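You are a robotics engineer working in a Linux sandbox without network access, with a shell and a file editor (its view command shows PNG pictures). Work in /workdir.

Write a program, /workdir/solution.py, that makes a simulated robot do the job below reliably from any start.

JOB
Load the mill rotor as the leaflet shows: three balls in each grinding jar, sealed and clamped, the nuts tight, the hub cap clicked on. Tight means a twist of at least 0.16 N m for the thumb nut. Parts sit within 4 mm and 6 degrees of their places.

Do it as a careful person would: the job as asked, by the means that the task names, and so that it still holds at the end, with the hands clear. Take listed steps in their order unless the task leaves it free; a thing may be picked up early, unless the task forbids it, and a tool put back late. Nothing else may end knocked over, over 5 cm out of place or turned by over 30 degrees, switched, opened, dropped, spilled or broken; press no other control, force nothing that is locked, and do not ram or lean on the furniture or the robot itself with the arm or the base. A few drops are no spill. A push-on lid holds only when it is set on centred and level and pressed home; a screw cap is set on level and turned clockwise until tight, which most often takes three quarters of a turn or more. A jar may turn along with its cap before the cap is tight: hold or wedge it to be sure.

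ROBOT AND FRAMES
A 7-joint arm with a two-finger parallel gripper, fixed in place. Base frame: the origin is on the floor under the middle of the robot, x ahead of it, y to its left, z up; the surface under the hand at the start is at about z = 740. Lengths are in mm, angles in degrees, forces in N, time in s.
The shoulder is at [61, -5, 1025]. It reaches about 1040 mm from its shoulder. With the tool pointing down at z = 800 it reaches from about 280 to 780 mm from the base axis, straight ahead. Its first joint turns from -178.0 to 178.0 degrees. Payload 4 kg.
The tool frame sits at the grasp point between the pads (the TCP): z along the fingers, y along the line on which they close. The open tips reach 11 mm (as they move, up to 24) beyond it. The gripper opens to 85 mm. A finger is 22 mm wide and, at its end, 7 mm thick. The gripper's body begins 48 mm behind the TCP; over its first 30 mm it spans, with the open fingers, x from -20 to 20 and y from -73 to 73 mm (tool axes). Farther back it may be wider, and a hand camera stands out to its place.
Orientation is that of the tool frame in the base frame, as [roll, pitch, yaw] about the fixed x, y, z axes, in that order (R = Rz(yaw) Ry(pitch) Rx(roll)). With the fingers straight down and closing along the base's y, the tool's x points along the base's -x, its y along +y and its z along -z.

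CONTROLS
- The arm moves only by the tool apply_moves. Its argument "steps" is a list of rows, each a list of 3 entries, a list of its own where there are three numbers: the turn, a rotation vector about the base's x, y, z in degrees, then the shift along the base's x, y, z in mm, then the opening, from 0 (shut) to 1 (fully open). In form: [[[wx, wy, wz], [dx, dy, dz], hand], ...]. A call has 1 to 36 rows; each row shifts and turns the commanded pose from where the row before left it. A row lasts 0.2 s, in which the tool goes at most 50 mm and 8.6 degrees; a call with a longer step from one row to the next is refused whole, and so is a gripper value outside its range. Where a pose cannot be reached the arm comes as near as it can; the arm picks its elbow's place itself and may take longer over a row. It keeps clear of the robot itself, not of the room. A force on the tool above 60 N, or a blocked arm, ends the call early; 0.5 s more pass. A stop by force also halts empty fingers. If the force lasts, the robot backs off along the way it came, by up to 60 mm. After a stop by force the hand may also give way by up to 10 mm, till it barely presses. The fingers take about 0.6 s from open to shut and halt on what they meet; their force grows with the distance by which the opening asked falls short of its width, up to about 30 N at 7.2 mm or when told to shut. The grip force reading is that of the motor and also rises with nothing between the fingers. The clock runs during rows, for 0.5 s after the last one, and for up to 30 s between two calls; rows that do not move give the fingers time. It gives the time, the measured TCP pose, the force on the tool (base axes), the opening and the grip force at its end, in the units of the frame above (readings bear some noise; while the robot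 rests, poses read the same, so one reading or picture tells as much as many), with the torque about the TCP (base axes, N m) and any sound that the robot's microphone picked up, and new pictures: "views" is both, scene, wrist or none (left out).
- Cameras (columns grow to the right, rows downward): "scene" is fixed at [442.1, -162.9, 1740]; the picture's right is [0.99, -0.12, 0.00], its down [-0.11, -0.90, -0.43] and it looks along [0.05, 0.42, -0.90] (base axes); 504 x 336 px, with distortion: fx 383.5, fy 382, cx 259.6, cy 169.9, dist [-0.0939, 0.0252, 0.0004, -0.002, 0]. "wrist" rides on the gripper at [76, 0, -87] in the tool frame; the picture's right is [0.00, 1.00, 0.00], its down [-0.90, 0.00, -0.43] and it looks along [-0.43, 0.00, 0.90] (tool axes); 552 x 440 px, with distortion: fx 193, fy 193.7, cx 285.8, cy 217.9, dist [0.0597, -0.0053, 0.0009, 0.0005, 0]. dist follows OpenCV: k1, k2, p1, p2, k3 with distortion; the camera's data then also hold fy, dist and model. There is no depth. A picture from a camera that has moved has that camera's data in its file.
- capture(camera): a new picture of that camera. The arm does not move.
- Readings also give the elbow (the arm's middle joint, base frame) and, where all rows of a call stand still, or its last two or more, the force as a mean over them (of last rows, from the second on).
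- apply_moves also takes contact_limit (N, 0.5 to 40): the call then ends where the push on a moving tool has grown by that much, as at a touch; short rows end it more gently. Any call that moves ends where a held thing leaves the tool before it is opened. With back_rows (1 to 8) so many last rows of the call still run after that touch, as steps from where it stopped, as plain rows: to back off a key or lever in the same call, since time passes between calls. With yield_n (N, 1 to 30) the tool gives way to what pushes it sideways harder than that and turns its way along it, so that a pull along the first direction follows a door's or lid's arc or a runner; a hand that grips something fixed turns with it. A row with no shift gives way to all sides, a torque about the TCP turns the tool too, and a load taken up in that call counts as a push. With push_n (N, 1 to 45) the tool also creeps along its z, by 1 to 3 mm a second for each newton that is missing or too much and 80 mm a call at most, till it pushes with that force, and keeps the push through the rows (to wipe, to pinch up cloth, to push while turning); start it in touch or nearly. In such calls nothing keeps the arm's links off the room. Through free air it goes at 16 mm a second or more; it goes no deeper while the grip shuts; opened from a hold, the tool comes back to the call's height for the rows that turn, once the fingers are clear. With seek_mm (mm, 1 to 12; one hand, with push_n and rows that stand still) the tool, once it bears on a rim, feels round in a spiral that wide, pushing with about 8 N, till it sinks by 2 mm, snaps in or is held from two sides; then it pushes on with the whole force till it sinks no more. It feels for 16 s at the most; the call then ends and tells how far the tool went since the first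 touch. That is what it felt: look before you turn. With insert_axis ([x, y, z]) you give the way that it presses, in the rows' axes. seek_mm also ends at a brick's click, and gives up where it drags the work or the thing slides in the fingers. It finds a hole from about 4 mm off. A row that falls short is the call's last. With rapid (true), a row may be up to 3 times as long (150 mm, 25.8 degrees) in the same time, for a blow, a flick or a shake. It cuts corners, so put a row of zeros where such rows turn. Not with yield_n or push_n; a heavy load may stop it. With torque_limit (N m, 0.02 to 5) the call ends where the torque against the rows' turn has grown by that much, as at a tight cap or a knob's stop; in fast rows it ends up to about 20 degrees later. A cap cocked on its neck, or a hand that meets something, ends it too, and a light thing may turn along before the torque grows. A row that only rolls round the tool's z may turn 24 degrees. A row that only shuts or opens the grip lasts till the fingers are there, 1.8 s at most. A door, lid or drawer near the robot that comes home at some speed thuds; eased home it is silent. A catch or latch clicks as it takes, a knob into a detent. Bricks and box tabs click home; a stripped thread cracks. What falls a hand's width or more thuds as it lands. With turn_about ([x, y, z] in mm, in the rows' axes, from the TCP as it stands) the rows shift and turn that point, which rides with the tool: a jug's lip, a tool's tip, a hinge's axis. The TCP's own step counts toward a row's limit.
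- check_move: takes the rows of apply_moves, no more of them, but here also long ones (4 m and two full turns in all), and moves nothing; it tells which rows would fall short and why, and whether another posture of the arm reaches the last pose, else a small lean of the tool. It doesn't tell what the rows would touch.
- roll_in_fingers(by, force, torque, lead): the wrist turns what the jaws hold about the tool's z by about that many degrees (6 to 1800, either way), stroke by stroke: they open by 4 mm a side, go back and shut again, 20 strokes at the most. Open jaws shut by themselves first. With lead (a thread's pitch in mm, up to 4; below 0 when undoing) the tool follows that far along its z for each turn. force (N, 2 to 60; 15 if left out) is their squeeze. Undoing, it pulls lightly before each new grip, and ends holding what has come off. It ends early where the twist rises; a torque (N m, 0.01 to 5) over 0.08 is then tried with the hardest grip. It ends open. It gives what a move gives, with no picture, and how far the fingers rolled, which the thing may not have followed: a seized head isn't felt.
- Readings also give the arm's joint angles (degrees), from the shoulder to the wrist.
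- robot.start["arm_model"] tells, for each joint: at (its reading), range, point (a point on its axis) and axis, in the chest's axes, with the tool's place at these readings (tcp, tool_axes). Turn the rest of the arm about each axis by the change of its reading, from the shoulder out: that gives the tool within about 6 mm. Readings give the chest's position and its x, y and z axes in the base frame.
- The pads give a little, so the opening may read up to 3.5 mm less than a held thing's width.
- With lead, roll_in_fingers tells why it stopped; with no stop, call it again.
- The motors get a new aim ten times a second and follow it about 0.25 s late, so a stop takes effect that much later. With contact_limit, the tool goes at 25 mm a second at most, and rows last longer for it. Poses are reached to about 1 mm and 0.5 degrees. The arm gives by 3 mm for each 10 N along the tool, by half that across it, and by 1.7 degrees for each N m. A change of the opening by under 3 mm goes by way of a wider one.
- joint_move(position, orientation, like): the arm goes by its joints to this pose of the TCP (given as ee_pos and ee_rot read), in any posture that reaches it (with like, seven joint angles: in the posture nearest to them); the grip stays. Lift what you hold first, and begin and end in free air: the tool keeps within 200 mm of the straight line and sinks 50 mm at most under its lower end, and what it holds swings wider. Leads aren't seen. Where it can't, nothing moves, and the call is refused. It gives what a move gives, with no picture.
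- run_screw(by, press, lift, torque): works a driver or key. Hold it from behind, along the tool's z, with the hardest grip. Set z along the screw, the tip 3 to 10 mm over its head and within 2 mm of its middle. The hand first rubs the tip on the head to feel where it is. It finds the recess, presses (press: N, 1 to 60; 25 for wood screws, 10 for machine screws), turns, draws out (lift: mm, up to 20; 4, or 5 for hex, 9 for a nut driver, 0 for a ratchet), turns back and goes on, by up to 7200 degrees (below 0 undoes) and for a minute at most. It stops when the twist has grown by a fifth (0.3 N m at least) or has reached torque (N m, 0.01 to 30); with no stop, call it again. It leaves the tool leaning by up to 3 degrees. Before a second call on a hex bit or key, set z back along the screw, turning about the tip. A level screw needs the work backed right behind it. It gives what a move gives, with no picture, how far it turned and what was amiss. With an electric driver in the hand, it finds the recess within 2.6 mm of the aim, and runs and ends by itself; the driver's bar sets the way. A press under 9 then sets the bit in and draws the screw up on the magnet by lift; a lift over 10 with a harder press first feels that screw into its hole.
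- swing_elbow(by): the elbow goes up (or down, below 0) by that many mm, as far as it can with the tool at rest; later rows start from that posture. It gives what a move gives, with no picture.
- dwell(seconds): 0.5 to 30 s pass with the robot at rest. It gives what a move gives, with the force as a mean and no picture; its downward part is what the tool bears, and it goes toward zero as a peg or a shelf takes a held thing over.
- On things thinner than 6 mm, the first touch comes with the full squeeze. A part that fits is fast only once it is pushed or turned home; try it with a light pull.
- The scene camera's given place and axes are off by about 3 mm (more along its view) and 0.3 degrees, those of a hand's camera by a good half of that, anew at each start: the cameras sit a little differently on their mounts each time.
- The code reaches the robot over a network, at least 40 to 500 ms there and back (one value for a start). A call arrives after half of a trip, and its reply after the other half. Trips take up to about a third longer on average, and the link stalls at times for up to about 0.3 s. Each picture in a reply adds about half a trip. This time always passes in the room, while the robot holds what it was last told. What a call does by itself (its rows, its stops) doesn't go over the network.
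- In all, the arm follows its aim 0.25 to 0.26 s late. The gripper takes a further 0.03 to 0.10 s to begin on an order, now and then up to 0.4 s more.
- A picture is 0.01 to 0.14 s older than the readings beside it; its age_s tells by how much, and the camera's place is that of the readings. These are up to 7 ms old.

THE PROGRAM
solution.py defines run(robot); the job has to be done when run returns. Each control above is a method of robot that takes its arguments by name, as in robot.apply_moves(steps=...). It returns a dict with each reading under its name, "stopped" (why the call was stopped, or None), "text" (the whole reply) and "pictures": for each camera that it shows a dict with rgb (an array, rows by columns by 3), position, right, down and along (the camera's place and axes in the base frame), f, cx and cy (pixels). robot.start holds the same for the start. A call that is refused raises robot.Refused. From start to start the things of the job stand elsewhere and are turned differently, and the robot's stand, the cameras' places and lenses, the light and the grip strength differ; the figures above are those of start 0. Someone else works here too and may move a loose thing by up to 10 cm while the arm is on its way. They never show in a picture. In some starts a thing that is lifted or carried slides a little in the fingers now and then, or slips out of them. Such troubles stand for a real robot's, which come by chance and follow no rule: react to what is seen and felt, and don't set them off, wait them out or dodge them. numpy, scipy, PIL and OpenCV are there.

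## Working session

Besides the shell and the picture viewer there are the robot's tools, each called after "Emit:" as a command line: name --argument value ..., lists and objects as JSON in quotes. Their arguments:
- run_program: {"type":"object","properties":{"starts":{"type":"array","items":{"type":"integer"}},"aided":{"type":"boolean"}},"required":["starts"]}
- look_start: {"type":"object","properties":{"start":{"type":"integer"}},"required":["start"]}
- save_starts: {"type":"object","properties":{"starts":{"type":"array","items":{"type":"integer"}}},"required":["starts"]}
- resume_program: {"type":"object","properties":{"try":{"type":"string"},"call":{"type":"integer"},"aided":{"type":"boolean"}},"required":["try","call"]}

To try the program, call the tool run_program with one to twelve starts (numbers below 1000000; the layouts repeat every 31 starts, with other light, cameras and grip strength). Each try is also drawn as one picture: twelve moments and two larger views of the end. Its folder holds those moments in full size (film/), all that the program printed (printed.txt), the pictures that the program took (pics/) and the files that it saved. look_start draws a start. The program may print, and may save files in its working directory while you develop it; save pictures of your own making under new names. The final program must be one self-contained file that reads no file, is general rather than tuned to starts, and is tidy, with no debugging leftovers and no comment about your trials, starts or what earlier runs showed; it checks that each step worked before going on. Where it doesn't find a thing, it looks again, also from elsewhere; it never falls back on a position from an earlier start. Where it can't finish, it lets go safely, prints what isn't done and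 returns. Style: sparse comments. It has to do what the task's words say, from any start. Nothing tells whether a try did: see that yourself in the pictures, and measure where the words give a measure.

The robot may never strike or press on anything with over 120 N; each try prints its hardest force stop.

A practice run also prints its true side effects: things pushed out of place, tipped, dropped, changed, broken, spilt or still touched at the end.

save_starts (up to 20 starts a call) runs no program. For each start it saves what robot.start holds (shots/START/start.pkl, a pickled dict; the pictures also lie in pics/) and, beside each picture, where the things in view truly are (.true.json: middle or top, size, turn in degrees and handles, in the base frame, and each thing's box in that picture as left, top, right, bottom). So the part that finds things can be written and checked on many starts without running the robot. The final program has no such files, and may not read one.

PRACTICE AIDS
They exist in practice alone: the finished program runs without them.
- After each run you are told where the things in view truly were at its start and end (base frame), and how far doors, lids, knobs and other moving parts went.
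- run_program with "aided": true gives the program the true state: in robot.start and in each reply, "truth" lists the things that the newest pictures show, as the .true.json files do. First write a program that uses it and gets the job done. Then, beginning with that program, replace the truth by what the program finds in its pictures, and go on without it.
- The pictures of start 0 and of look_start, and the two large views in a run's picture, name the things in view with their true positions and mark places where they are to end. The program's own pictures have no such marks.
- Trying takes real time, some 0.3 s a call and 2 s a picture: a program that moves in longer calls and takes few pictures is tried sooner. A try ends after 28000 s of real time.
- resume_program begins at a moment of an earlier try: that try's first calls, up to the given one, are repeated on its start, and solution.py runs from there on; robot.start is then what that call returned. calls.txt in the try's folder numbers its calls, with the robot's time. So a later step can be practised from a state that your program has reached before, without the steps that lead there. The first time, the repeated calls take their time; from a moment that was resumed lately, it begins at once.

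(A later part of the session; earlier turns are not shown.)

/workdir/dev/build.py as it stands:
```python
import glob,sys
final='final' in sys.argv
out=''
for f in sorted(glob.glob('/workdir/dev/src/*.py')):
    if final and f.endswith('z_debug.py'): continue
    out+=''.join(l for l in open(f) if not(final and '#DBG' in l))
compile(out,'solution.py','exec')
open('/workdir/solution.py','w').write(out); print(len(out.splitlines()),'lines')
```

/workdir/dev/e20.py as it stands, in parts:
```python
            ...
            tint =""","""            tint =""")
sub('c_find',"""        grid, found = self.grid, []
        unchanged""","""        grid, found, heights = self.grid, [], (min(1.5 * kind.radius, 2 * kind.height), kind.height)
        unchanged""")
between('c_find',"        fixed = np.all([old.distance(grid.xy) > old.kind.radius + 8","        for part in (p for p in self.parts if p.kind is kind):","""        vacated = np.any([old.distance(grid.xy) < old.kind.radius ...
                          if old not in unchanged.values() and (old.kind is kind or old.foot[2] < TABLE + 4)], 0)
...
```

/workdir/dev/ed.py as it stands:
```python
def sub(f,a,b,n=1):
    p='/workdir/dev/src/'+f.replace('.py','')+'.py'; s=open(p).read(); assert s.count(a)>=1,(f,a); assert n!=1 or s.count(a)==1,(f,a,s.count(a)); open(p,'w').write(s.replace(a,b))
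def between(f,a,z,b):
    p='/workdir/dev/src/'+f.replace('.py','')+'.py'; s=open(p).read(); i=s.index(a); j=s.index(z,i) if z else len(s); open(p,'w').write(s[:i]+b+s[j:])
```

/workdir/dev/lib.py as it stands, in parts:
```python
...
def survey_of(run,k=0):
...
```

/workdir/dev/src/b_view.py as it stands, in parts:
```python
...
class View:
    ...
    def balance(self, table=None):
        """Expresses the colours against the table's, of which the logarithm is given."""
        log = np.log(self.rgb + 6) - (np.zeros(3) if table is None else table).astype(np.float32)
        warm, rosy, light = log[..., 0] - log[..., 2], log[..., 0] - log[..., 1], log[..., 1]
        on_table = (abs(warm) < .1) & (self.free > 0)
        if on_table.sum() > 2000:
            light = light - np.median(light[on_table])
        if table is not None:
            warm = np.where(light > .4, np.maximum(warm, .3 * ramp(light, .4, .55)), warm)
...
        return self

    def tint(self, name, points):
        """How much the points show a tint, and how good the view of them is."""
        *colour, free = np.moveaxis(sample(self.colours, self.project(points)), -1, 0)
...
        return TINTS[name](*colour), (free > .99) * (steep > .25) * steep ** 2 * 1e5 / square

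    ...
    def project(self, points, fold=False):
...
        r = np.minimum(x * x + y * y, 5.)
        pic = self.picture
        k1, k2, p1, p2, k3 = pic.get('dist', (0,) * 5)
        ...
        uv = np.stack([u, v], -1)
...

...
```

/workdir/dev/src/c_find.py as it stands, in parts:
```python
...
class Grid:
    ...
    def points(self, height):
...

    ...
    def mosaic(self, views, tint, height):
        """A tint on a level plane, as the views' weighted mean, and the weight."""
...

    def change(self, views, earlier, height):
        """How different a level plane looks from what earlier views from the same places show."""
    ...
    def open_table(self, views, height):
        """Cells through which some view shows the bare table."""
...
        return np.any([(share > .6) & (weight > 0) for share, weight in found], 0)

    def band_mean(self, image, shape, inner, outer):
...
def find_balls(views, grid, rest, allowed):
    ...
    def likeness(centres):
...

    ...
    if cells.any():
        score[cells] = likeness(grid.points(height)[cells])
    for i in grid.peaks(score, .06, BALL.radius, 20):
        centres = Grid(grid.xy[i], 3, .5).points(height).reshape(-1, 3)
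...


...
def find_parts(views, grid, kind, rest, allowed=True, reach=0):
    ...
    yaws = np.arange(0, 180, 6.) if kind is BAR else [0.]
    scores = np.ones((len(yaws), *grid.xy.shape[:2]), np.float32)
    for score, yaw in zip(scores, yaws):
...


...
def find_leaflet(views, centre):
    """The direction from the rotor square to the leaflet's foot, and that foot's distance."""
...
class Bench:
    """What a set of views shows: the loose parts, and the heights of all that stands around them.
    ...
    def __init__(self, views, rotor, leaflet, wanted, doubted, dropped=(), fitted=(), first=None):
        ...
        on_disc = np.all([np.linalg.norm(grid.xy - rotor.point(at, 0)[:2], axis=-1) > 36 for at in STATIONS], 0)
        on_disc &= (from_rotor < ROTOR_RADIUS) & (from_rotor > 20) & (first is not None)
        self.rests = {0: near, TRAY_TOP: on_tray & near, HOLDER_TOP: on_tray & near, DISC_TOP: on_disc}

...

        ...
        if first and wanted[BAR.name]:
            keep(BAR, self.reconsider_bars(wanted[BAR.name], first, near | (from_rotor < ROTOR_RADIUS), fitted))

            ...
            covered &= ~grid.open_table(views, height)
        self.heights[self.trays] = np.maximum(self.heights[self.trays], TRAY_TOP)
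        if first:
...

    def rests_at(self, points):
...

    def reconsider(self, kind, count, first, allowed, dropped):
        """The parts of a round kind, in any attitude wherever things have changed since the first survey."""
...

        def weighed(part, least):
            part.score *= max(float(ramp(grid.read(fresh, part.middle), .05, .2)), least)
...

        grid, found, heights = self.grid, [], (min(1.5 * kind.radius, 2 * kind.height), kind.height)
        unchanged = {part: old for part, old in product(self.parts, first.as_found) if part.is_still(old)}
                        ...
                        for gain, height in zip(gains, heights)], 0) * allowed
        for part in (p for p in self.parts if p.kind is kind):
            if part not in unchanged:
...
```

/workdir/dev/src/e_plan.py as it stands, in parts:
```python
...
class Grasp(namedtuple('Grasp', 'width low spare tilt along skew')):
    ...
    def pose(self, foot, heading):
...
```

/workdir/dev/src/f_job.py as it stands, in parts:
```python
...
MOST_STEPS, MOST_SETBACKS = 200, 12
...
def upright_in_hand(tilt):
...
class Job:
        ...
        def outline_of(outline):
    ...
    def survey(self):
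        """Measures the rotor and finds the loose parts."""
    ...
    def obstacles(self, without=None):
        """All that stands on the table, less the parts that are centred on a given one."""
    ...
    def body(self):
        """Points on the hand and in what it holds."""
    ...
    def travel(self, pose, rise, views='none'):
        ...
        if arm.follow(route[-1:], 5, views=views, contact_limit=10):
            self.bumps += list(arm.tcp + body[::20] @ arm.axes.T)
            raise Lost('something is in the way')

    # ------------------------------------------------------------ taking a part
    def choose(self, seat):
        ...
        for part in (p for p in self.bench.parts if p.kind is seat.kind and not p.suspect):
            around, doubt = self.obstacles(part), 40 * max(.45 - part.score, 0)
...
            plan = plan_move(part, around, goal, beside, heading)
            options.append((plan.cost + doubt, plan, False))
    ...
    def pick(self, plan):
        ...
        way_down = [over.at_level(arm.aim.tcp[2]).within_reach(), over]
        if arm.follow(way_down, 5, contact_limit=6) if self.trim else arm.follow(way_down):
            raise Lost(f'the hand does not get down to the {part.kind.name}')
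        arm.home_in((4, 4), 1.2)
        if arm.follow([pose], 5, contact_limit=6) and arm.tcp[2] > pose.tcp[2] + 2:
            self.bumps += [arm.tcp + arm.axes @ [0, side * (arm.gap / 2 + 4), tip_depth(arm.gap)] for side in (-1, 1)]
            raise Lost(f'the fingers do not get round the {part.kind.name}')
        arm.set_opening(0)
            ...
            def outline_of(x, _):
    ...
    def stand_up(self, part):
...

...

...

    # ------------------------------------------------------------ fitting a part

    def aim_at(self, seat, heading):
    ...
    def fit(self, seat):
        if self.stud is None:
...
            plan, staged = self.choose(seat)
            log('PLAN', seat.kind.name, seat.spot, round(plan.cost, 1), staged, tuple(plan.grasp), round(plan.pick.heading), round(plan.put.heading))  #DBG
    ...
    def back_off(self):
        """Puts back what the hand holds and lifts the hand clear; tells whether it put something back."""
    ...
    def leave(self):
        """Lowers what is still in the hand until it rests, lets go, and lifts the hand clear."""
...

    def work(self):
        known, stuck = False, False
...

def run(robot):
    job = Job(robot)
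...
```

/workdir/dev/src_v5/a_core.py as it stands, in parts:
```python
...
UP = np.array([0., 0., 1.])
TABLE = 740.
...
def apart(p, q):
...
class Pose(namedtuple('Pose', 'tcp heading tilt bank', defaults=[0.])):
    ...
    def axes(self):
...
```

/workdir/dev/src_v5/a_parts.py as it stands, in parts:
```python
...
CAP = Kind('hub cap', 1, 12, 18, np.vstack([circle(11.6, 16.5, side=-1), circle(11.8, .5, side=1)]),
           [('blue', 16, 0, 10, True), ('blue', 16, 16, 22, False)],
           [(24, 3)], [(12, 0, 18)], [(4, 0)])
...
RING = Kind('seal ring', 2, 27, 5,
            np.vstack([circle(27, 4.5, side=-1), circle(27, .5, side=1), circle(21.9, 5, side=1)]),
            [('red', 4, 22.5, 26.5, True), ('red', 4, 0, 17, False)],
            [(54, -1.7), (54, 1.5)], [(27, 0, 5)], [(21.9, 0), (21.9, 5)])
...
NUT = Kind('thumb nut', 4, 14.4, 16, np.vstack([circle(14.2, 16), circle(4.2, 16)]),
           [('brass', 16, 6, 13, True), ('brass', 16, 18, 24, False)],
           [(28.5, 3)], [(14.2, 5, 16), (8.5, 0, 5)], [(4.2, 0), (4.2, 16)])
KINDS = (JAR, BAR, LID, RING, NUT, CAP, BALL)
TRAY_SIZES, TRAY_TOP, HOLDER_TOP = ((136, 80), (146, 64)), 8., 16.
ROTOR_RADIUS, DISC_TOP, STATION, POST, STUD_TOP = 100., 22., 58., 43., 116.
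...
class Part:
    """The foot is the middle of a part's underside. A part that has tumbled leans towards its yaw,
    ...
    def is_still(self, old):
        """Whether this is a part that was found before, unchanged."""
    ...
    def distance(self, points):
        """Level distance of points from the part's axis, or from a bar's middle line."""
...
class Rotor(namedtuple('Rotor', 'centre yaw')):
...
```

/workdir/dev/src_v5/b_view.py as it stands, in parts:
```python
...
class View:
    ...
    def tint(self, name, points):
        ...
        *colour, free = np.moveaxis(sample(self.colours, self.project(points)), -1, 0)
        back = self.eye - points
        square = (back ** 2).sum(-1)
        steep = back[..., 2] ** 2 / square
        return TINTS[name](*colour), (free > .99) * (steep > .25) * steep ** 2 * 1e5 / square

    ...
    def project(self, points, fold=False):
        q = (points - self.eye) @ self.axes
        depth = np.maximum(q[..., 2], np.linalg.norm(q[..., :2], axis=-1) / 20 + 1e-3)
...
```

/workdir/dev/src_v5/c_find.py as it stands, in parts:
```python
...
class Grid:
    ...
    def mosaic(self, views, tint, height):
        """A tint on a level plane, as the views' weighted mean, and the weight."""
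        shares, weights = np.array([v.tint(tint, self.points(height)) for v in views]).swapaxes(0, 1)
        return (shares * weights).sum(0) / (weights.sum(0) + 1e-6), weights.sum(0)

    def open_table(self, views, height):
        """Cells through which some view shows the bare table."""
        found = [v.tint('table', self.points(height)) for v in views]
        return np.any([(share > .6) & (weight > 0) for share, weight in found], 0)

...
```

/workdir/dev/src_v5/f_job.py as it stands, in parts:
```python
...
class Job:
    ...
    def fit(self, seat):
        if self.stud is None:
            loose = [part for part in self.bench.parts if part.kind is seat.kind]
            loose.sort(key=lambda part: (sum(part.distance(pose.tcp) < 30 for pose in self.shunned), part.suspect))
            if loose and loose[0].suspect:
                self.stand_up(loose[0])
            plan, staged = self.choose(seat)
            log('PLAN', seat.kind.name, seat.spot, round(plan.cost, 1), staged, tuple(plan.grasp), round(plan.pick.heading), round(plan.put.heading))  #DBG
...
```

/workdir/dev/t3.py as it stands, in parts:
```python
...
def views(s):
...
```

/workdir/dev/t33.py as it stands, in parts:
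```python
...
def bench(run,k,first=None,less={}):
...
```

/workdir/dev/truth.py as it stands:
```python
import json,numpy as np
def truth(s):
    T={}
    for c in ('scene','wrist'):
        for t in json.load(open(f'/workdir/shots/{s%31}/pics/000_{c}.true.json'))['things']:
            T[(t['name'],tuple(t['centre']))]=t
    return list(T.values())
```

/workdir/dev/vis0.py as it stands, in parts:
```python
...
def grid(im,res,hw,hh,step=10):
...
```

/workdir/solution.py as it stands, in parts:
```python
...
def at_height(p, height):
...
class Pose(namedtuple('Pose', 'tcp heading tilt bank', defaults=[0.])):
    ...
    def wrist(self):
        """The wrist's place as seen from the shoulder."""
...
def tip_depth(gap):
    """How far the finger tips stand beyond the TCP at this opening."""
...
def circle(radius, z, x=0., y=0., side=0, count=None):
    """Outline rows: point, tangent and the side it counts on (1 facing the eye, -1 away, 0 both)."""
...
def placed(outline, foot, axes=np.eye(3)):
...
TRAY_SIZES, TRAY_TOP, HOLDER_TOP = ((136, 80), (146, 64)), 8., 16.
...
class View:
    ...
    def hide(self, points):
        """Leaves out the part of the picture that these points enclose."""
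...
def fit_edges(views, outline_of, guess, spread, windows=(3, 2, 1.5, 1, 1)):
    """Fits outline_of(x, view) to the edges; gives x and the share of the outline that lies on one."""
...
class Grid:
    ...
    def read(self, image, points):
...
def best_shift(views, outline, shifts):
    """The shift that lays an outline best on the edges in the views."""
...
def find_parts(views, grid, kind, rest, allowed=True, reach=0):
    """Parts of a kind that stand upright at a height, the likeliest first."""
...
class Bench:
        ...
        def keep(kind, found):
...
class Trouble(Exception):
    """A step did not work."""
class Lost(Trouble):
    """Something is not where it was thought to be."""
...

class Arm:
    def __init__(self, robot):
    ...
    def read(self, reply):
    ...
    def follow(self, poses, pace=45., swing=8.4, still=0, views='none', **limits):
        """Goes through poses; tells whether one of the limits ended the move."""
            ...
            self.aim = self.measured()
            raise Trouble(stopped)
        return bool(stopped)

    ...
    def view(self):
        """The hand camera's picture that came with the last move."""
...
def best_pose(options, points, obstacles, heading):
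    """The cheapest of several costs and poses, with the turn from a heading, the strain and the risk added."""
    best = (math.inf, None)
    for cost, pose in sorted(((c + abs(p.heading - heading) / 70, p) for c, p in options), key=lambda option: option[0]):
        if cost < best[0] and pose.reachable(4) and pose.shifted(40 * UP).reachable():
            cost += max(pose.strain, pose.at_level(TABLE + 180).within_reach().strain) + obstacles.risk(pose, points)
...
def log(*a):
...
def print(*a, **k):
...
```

```bash
cd /workdir/dev; cat > e22.py <<'EOF'
from ed import *
between('b_view',"        q = (points - self.eye) @ self.axes","        r = np.minimum(","""        x, y, z = np.moveaxis((points - self.eye.astype(points.dtype)) @ self.axes.astype(points.dtype), -1, 0)
        depth = np.maximum(z, np.sqrt(x * x + y * y) / 20 + 1e-3)
        x, y = x / depth, y / depth
""")
sub('b_view',"""        back = self.eye - points
        square = (back ** 2).sum(-1)
        steep = back[..., 2] ** 2 / square
""","""        x, y, z = np.moveaxis(self.eye.astype(points.dtype) - points, -1, 0)
        square = x * x + y * y + z * z
        steep = z * z / square
""")
sub('b_view',"""        self.colours = np.dstack([warm, rosy, light, self.free])
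""","""        self.colours = np.dstack([warm, rosy, light, self.free]).astype(np.float32)
""")
sub('c_find',"return np.dstack([self.xy, np.full(self.xy.shape[:2], TABLE + height)])","return np.dstack([self.xy, np.full(self.xy.shape[:2], TABLE + height)]).astype(np.float32)")
sub('c_find',"""        shares, weights = np.array([v.tint(tint, self.points(height)) for v in views]).swapaxes(0, 1)
        return (shares * weights).sum(0) / (weights.sum(0) + 1e-6), weights.sum(0)
""","""        points, total, weights = self.points(height), 0, 0
        for share, weight in (v.tint(tint, points) for v in views):
            total, weights = total + share * weight, weights + weight
        return total / (weights + 1e-6), weights
""")
sub('c_find',"""        found = [v.tint('table', self.points(height)) for v in views]
""","""        found = (v.tint('table', self.points(height)) for v in views)
""")
sub('c_find',"""        self.heights[self.trays] = np.maximum(self.heights[self.trays], TRAY_TOP)
""","""        self.heights[self.trays] = np.maximum(self.heights[self.trays], TRAY_TOP)
        if first:
            del self.views
""")
sub('c_find',"""    scores = np.ones((len(yaws), *grid.xy.shape[:2]), np.float32)""","""    scores = np.ones((len(yaws), *grid.xy.shape[:2]), np.float32)""")
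sub('f_job',"""            loose = [part for part in self.bench.parts if part.kind is seat.kind]
            loose.sort(key=lambda part: (sum(part.distance(pose.tcp) < 30 for pose in self.shunned), part.suspect))
            if loose and loose[0].suspect:
                self.stand_up(loose[0])
""","""            self.see_to_fallen(seat.kind)
""")
sub('f_job',"""    # ------------------------------------------------------------ fitting a part
""",'''    def see_to_fallen(self, kind):
        """Stands a fallen part up if no other is left, and at every other setback if it is plain to see."""
        def rank(part):
            urgent = part.suspect and part.score > .4 and sum(self.setbacks.values()) % 2
            return sum(part.distance(pose.tcp) < 30 for pose in self.shunned), not urgent, part.suspect

        part = min((part for part in self.bench.parts if part.kind is kind), key=rank, default=None)
        if part and part.suspect:
            self.stand_up(part)

    # ------------------------------------------------------------ fitting a part
''')
sub('f_job',"""            around, doubt = self.obstacles(part), 40 * max(.45 - part.score, 0)
""","""            around, doubt = self.obstacles(part), 40 * max(.45 - part.score, 0)
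            doubt -= 20 * (apart(part.foot, self.rotor.centre) < ROTOR_RADIUS and part.score > .45)
""")
EOF
python3 e22.py; sed -i 's/^b.reconsider_bars.*//' t53.py; OMP_NUM_THREADS=1 python3 t53.py | grep -v "^$" | cut -c1-130 | head -16
```

```text
base 82
views 170
first 315
views 14 315
second 435
         10430604 function calls (10424532 primitive calls) in 49.392 seconds
   Ordered by: cumulative time
   List reduced from 310 to 14 due to restriction <14>
   ncalls  tottime  percall  cumtime  percall filename:lineno(function)
        1    0.011    0.011   49.205   49.205 /workdir/dev/src/c_find.py:400(__init__)
        4    0.014    0.004   26.140    6.535 /workdir/dev/src/c_find.py:473(reconsider)
        3    0.000    0.000   17.495    5.832 /workdir/dev/src/c_find.py:451(find_fallen)
        6    0.006    0.001   17.494    2.916 /workdir/dev/src/c_find.py:183(find_anyhow)
       19    0.113    0.006   16.560    0.872 /workdir/dev/src/c_find.py:273(find_parts)
    69678   13.788    0.000   15.408    0.000 /workdir/dev/src/b_view.py:79(project)
     4374    2.520    0.001   13.786    0.003 /workdir/dev/src/b_view.py:56(tint)
```

```bash
cd /workdir/dev; cat > e23.py <<'EOF'
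from ed import *
sub('c_find',"""        score[cells] = likeness(grid.points(height)[cells])
""","""        lots = np.array_split(grid.points(height)[cells], math.ceil(cells.sum() / 2000))
        score[cells] = np.concatenate([likeness(lot) for lot in lots])
""")
EOF
python3 e23.py; cat > t54.py <<'EOF'
from lib import *
import lib,resource,tracemalloc; lib.log=lambda *a: None
rss=lambda: resource.getrusage(resource.RUSAGE_SELF).ru_maxrss//1024
V0,B=survey_of('035_start28',0); r=Rotor(*B['rotor']); print('views',rss())
def wrapit(name):
    f=getattr(lib,name)
    def g(*a,**k):
        b=rss(); out=f(*a,**k)
        if rss()>b+3: print(name,b,'->',rss())
        return out
    setattr(lib,name,g)
for n in 'find_parts find_balls find_trays leaflet_heights find_anyhow dark_space dark_lines find_leaflet'.split(): wrapit(n)
W={k.name:k.count for k in KINDS}
first=Bench(V0,r,lib.find_leaflet(V0[:3],r.centre),W,[]); print('first',rss())
V,B=survey_of('035_start28',2); print('views',len(V),rss())
W['jar']=1; W['hub cap']=0; W['clamp bar']=3
b=Bench(V,r,find_leaflet(V[:3],r.centre),W,[],{'jar'},[],first); print('second',rss())
EOF
OMP_NUM_THREADS=1 python3 t54.py
```

```text
views 170
find_leaflet 170 -> 178
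find_trays 199 -> 206
find_parts 206 -> 212
find_parts 212 -> 216
first 216
views 14 301
find_trays 328 -> 333
find_parts 333 -> 338
dark_lines 350 -> 363
second 363
```

```bash
cd /workdir/dev; cat > e24.py <<'EOF'
from ed import *
between('c_find',"    def reconsider(self, kind, count, first, allowed, dropped):","        def weighed(part, least):",'''    def freshness(self, kind, first, unchanged):
        """For each cell, how much it looks as if a part of a round kind had got there since the first survey."""
        def filled(views, height):
            tint = {NUT.name: 'brass', CAP.name: 'blue', RING.name: 'red'}.get(kind.name)
            if tint:
                return grid.mosaic(views, tint, height)[0]
            (table, weight), (yellow, _) = (grid.mosaic(views, name, height) for name in ('table', 'yellow'))
            return (1 - table - yellow) * (weight > 0)

        grid, shape, maps = self.grid, Part(kind, 0 * UP), []
        vacated = np.any([old.distance(grid.xy) < old.kind.radius + 8 for old in first.as_found
                          if old not in unchanged and (old.kind is kind or old.foot[2] < TABLE + 4)], 0)
        bands = [(height, 0, .7, 1) for height in (kind.height, 1.5 * kind.radius)]
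        for height, inner, outer, factor in ((5, .7, 1.05, 1), (20, 0, 1, 2)) if kind is RING else bands:
            height = height + DISC_TOP * self.over_rotor
            gain = filled(self.views, height) - ~(vacated | self.trays | first.trays) * filled(first.views, height)
            gain *= np.maximum(grid.change(self.views, first.views, height), vacated)
            maps.append(factor * grid.band_mean(gain, shape, inner * kind.radius, outer * kind.radius))
        return np.max(maps, 0)

    def reconsider(self, kind, count, first, allowed, dropped):
        """The parts of a round kind, in any attitude wherever things have changed since the first survey."""
''')
between('c_find',"        grid, found, heights = self.grid","        for part in (p for p in self.parts if p.kind is kind):","""        grid, found = self.grid, []
        unchanged = {part: old for part, old in product(self.parts, first.as_found) if part.is_still(old)}
        fresh = self.freshness(kind, first, unchanged.values()) * allowed
""")
sub('c_find',"""        on_disc &= (from_rotor < ROTOR_RADIUS) & (from_rotor > 20) & (first is not None)
""","""        self.over_rotor = from_rotor < ROTOR_RADIUS
        on_disc &= self.over_rotor & (from_rotor > 20) & (first is not None)
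""")
sub('c_find',"near | (from_rotor < ROTOR_RADIUS), fitted))","near | self.over_rotor, fitted))")
EOF
python3 e24.py; OMP_NUM_THREADS=1 timeout 570 python3 t49.py "(ring|lid|jar|nut|cap)" 2>&1 | cut -c1-170 > bench_new.txt; cat bench_new.txt | sed 's/thumb //; s/seal //; s/  */ /g' | grep -v "^02[07]"
```

```text
026_10:1 ring 33s | ok [651 219 788] r72 d3 s0.44 l53 | ok [482 456 742] r230 d1 s0.85 l0
026_10:2 ring 37s | ok [651 219 788] r72 d3 s0.46 l52 | ok [544 361 755] r120 d1 s0.78 l30
026_20:1 nut 12s
026_25:1 nut 10s
026_25:3 nut 11s | ok [603 190 748] r136 d0 s0.54 l180
032_0:1 jar 27s | ok [486 450 767] r229 d1 s0.49 l0
034_12:2 jar 27s | ok [739 346 765] r145 d2 s0.64 l88
034_12:3 ring 27s | ok [645 141 766] r85 d1 s0.79 l5
034_12:4 lid 20s | ok [501 258 751] r204 d0 s0.68 l180
034_12:15 nut 12s | ok [925 143 748] r235 d1 s0.78 l180 | ok [786 17 748] r209 d1 s0.97 l0
034_12:16 nut 15s | ok [731 67 748] r143 d0 s0.79 l0 | ok [925 143 748] r235 d0 s0.75 l180 | ok [786 17 748] r209 d1 s0.93 l0
034_12:17 nut 18s | ok [731 67 748] r143 d0 s0.81 l0 | ok [925 143 748] r235 d0 s0.75 l180 | ok [786 17 748] r209 d1 s0.97 l0 | PH [659 14 748] 0.74
034_7:1 hub cap 30s | ok [418 186 749] r244 d0 s0.63 l0
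034_7:2 jar 30s | ok [473 450 766] r271 d2 s0.42 l87
034_7:4 ring 21s
034_7:5 lid 35s | ok [557 174 762] r122 d2 s0.43 l163 | ph [383 320 759] 0.34
034_7:6 lid 29s | ok [633 194 775] r58 d2 s0.77 l0 | ok [557 174 762] r122 d3 s0.42 l163
035_1:1 ring 28s | ok [647 238 766] r74 d2 s0.69 l0
035_1:2 ring 61s | ok [647 238 766] r74 d5 s0.58 l6 | MISS [654 240 771] r68 d13 s0.58 l6
035_13:2 nut 10s | ok [554 108 748] r129 d0 s0.59 l0 | PH [833 65 748] 0.95 | PH [511 -38 748] 0.90
035_13:3 nut 40s | ok [554 108 748] r129 d1 s0.43 l0 | PH [833 65 748] 0.93 | PH [186 299 754] 0.32
035_15:1 nut 11s | PH [902 77 748] 0.90 | PH [635 1 748] 0.90
035_18:1 ring 26s | ok [557 244 766] r78 d4 s0.65 l12
035_18:2 nut 11s | ok [686 166 754] r125 d1 s0.53 l92 | PH [692 32 748] 0.89 | PH [789 212 748] 0.84
035_18:3 nut 13s | ok [686 166 754] r126 d1 s0.57 l91 | PH [789 212 748] 0.89 | PH [658 72 748] 0.87
035_21:1 lid 20s | ok [598 193 775] r59 d5 s0.47 l144
```

```bash
cd /workdir/dev; pgrep -f t49 | wc -l; cp -r src src_v6; python3 build.py final; awk 'length>120 {print NR": "length}' ../solution.py | tr '\n' ' '; python3 -m pyflakes ../solution.py 2>&1 | head; grep -n "#" ../solution.py | grep -v "# ----" | cut -c1-140; cat > t55.py <<'EOF'
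import ast,re
s=open('/workdir/solution.py').read(); t=ast.parse(s)
names={n.name for n in ast.walk(t) if isinstance(n,(ast.FunctionDef,ast.ClassDef))}|{x.id for n in t.body if isinstance(n,ast.Assign) for g in n.targets for x in ast.walk(g) if isinstance(x,ast.Name)}|{a.asname or a.name for n in t.body if isinstance(n,(ast.Import,ast.ImportFrom)) for a in n.names}
print([n for n in names if len(re.findall(r'\b'+n+r'\b',s))<2])
print([a for a in set(re.findall(r'self\.(\w+)',s)) if len(re.findall(r'\.'+a+r'\b',s))<2 and f'def {a}' not in s])
EOF
python3 t55.py
```

```text
0
1886 lines
76: 122 560: 123 774: 121 840: 122 1174: 121 1210: 125 1527: 125 1529: 123 1585: 123 1633: 124 
python3.13: No module named pyflakes
142:# outline: the edges that show while it is upright; grips: (width, lowest tip height);
143:# looks: (tint, height, inner radius, outer radius, wanted);
144:# sections: (radius, bottom, top), the widest first; bores: (radius, height)
189:# height: of the part's foot in its place; lead: how far above that it meets its guide;
190:# push: the force that seats it; guide: the outline to aim at
619:        if kind is JAR and part.lean < 12:  # its flank mirrors the table, but its rim is plain to see
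1281:            if abs(left) > 60:  # on its side, a part is easiest to turn if its axis lies across the arm's way
1296:# The held part's foot and edges in the hand's frame, and the tilt at which it was taken.
[]
[]
```

```bash
cd /workdir/dev; awk 'length>120' ../solution.py
```

```text
        slope = math.asin(wrist[2] / span) - math.acos((span ** 2 + FOREARM ** 2 - UPPER_ARM ** 2) / (2 * span * FOREARM))
    outside = [(0, -66, 0), (0, 66, 0)] + [(x, y, z) for x, z in ((-20, 0), (20, 0), (0, -18), (0, 18)) for y in (-42, 42)]
            score = free * cv2.filter2D(light, -1, inside / inside.sum() - (widened - inside) / (widened - inside).sum())
            keep(kind, [part for rest, where in self.rests.items() if where.any() and (rest != HOLDER_TOP or kind is RING)
    for cost, pose in sorted(((c + abs(p.heading - heading) / 70, p) for c, p in options), key=lambda option: option[0]):
    """A pose moved so that the held shell is over the spot at nought and as low as the hand allows, and how high that is."""
                return placed(kind.outline, view.tcp + view.tool @ (offset + [*x[:2], 0]), view.tool @ upright_in_hand(x[2]))
            shift = best_shift([view], outline_of([0, 0, tilt], None), np.outer(np.arange(-12, 12.1, .5), view.tool[:, 0]))
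                    views[-1].hide(np.vstack([circle(radius, z, *shape.foot[:2])[:, :3] for z in (part.top, TABLE + top)]))
            x, share = fit_edges([view], lambda x, _: placed(seat.guide, at_height(x, 0)), foot[:2], [1, 1], (2, 1.5, 1, 1))
```

```bash
cd /workdir/dev; cat > e25.py <<'EOF'
from ed import *
sub('a_core',"""        slope = math.asin(wrist[2] / span) - math.acos((span ** 2 + FOREARM ** 2 - UPPER_ARM ** 2) / (2 * span * FOREARM))
""","""        crook = math.acos((span ** 2 + FOREARM ** 2 - UPPER_ARM ** 2) / (2 * span * FOREARM))
        slope = math.asin(wrist[2] / span) - crook
""")
sub('c_find',"""    outside = [(0, -66, 0), (0, 66, 0)] + [(x, y, z) for x, z in ((-20, 0), (20, 0), (0, -18), (0, 18)) for y in (-42, 42)]
""","""    outside = [(x, y, z) for x, z in ((-20, 0), (20, 0), (0, -18), (0, 18)) for y in (-42, 42)]
    outside += [(0, -66, 0), (0, 66, 0)]
""")
sub('c_find',"""            score = free * cv2.filter2D(light, -1, inside / inside.sum() - (widened - inside) / (widened - inside).sum())
""","""            border = widened - inside
            score = free * cv2.filter2D(light, -1, inside / inside.sum() - border / border.sum())
""")
sub('c_find',"""            keep(kind, [part for rest, where in self.rests.items() if where.any() and (rest != HOLDER_TOP or kind is RING)
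                        for part in find_parts(views, grid, kind, rest, where)])
""","""            rests = [rest for rest, where in self.rests.items() if where.any() and (rest != HOLDER_TOP or kind is RING)]
            keep(kind, [part for rest in rests for part in find_parts(views, grid, kind, rest, self.rests[rest])])
""")
sub('e_plan',"""    best = (math.inf, None)
    for cost, pose in sorted(((c + abs(p.heading - heading) / 70, p) for c, p in options), key=lambda option: option[0]):
""","""    best, options = (math.inf, None), [(cost + abs(pose.heading - heading) / 70, pose) for cost, pose in options]
    for cost, pose in sorted(options, key=lambda option: option[0]):
""")
sub('e_plan','''"""A pose moved so that the held shell is over the spot at nought and as low as the hand allows, and how high that is."""''','''"""The pose that has the held shell over the spot at nought, as low as the hand allows, and the drop left."""''')
sub('f_job',"""                return placed(kind.outline, view.tcp + view.tool @ (offset + [*x[:2], 0]), view.tool @ upright_in_hand(x[2]))

            shift = best_shift([view], outline_of([0, 0, tilt], None), np.outer(np.arange(-12, 12.1, .5), view.tool[:, 0]))
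""","""                foot = view.tcp + view.tool @ (offset + [*x[:2], 0])
                return placed(kind.outline, foot, view.tool @ upright_in_hand(x[2]))

            slides = np.outer(np.arange(-12, 12.1, .5), view.tool[:, 0])
            shift = best_shift([view], outline_of([0, 0, tilt], None), slides)
""")
sub('f_job',"""                    views[-1].hide(np.vstack([circle(radius, z, *shape.foot[:2])[:, :3] for z in (part.top, TABLE + top)]))
""","""                    ends = [circle(radius, z, *shape.foot[:2])[:, :3] for z in (part.top, TABLE + top)]
                    views[-1].hide(np.vstack(ends))
""")
sub('f_job',"""            x, share = fit_edges([view], lambda x, _: placed(seat.guide, at_height(x, 0)), foot[:2], [1, 1], (2, 1.5, 1, 1))
""","""            x, share = fit_edges([view], lambda x, _: placed(seat.guide, at_height(x, 0)),
                                 foot[:2], [1, 1], (2, 1.5, 1, 1))
""")
sub('d_arm','''class Arm:''','''class Knock(Lost):
    """The hand has met something that was not known to be there."""


class Arm:''')
sub('d_arm',"            raise Trouble(stopped)\n","            raise (Trouble if 'left the tool' in stopped else Knock)(stopped)\n")
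sub('f_job',"""            self.bumps += list(arm.tcp + body[::20] @ arm.axes.T)
            raise Lost('something is in the way')
""","""            raise Knock('something is in the way')
""")
sub('f_job',"""if self.trim else arm.follow(way_down):
            raise Lost(""","""if self.setbacks else arm.follow(way_down):
            raise Knock(""")
sub('f_job',"""            self.bumps += [arm.tcp + arm.axes @ [0, side * (arm.gap / 2 + 4), tip_depth(arm.gap)] for side in (-1, 1)]
            raise Lost(f'the fingers do not get""","""            raise Knock(f'the fingers do not get""")
between('f_job',"    def work(self):","def run(robot):",'''    def note(self, trouble):
        """Counts a setback, and marks what the next attempt is to keep away from."""
        arm = self.arm
        print('Trying again:', trouble)
        log('TROUBLE', trouble, '' if isinstance(trouble, Trouble) else traceback.format_exc())  #DBG
        self.setbacks[str(trouble)] += 1
        if self.plan and (isinstance(trouble, Short) or self.setbacks[str(trouble)] > 1):
            self.shunned += [self.plan.pick, self.plan.put]
        if isinstance(trouble, Knock):
            self.bumps += [arm.tcp + arm.axes @ [0, side * (arm.gap / 2 + 4), tip_depth(arm.gap)] for side in (-1, 1)]

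    def work(self):
        known, stuck = False, False
        for _ in range(MOST_STEPS):
            if not self.todo or sum(self.setbacks.values()) >= MOST_SETBACKS + 2 * stuck:
                break
            try:
                if stuck:
                    known &= self.back_off()
                    stuck = False
                elif not known:
                    self.survey()
                    known = True
                else:
                    self.fit(self.todo[0])
            except (Trouble, ArithmeticError, LookupError, ValueError, cv2.error) as trouble:
                self.note(trouble)
                known, stuck = known and type(trouble) is Trouble, True
        self.leave()


''')
EOF
python3 e25.py; python3 build.py final; awk 'length>120' ../solution.py; grep -n "setbacks\[" src/f_job.py | cut -c1-150; python3 build.py
```

```text
1902 lines
253:            leeway = self.setbacks[complaint]
412:        least = .48 - .07 * self.setbacks[f'the {seat.kind.name} sits badly']
601:        self.setbacks[str(trouble)] += 1
602:        if self.plan and (isinstance(trouble, Short) or self.setbacks[str(trouble)] > 1):
1966 lines
```

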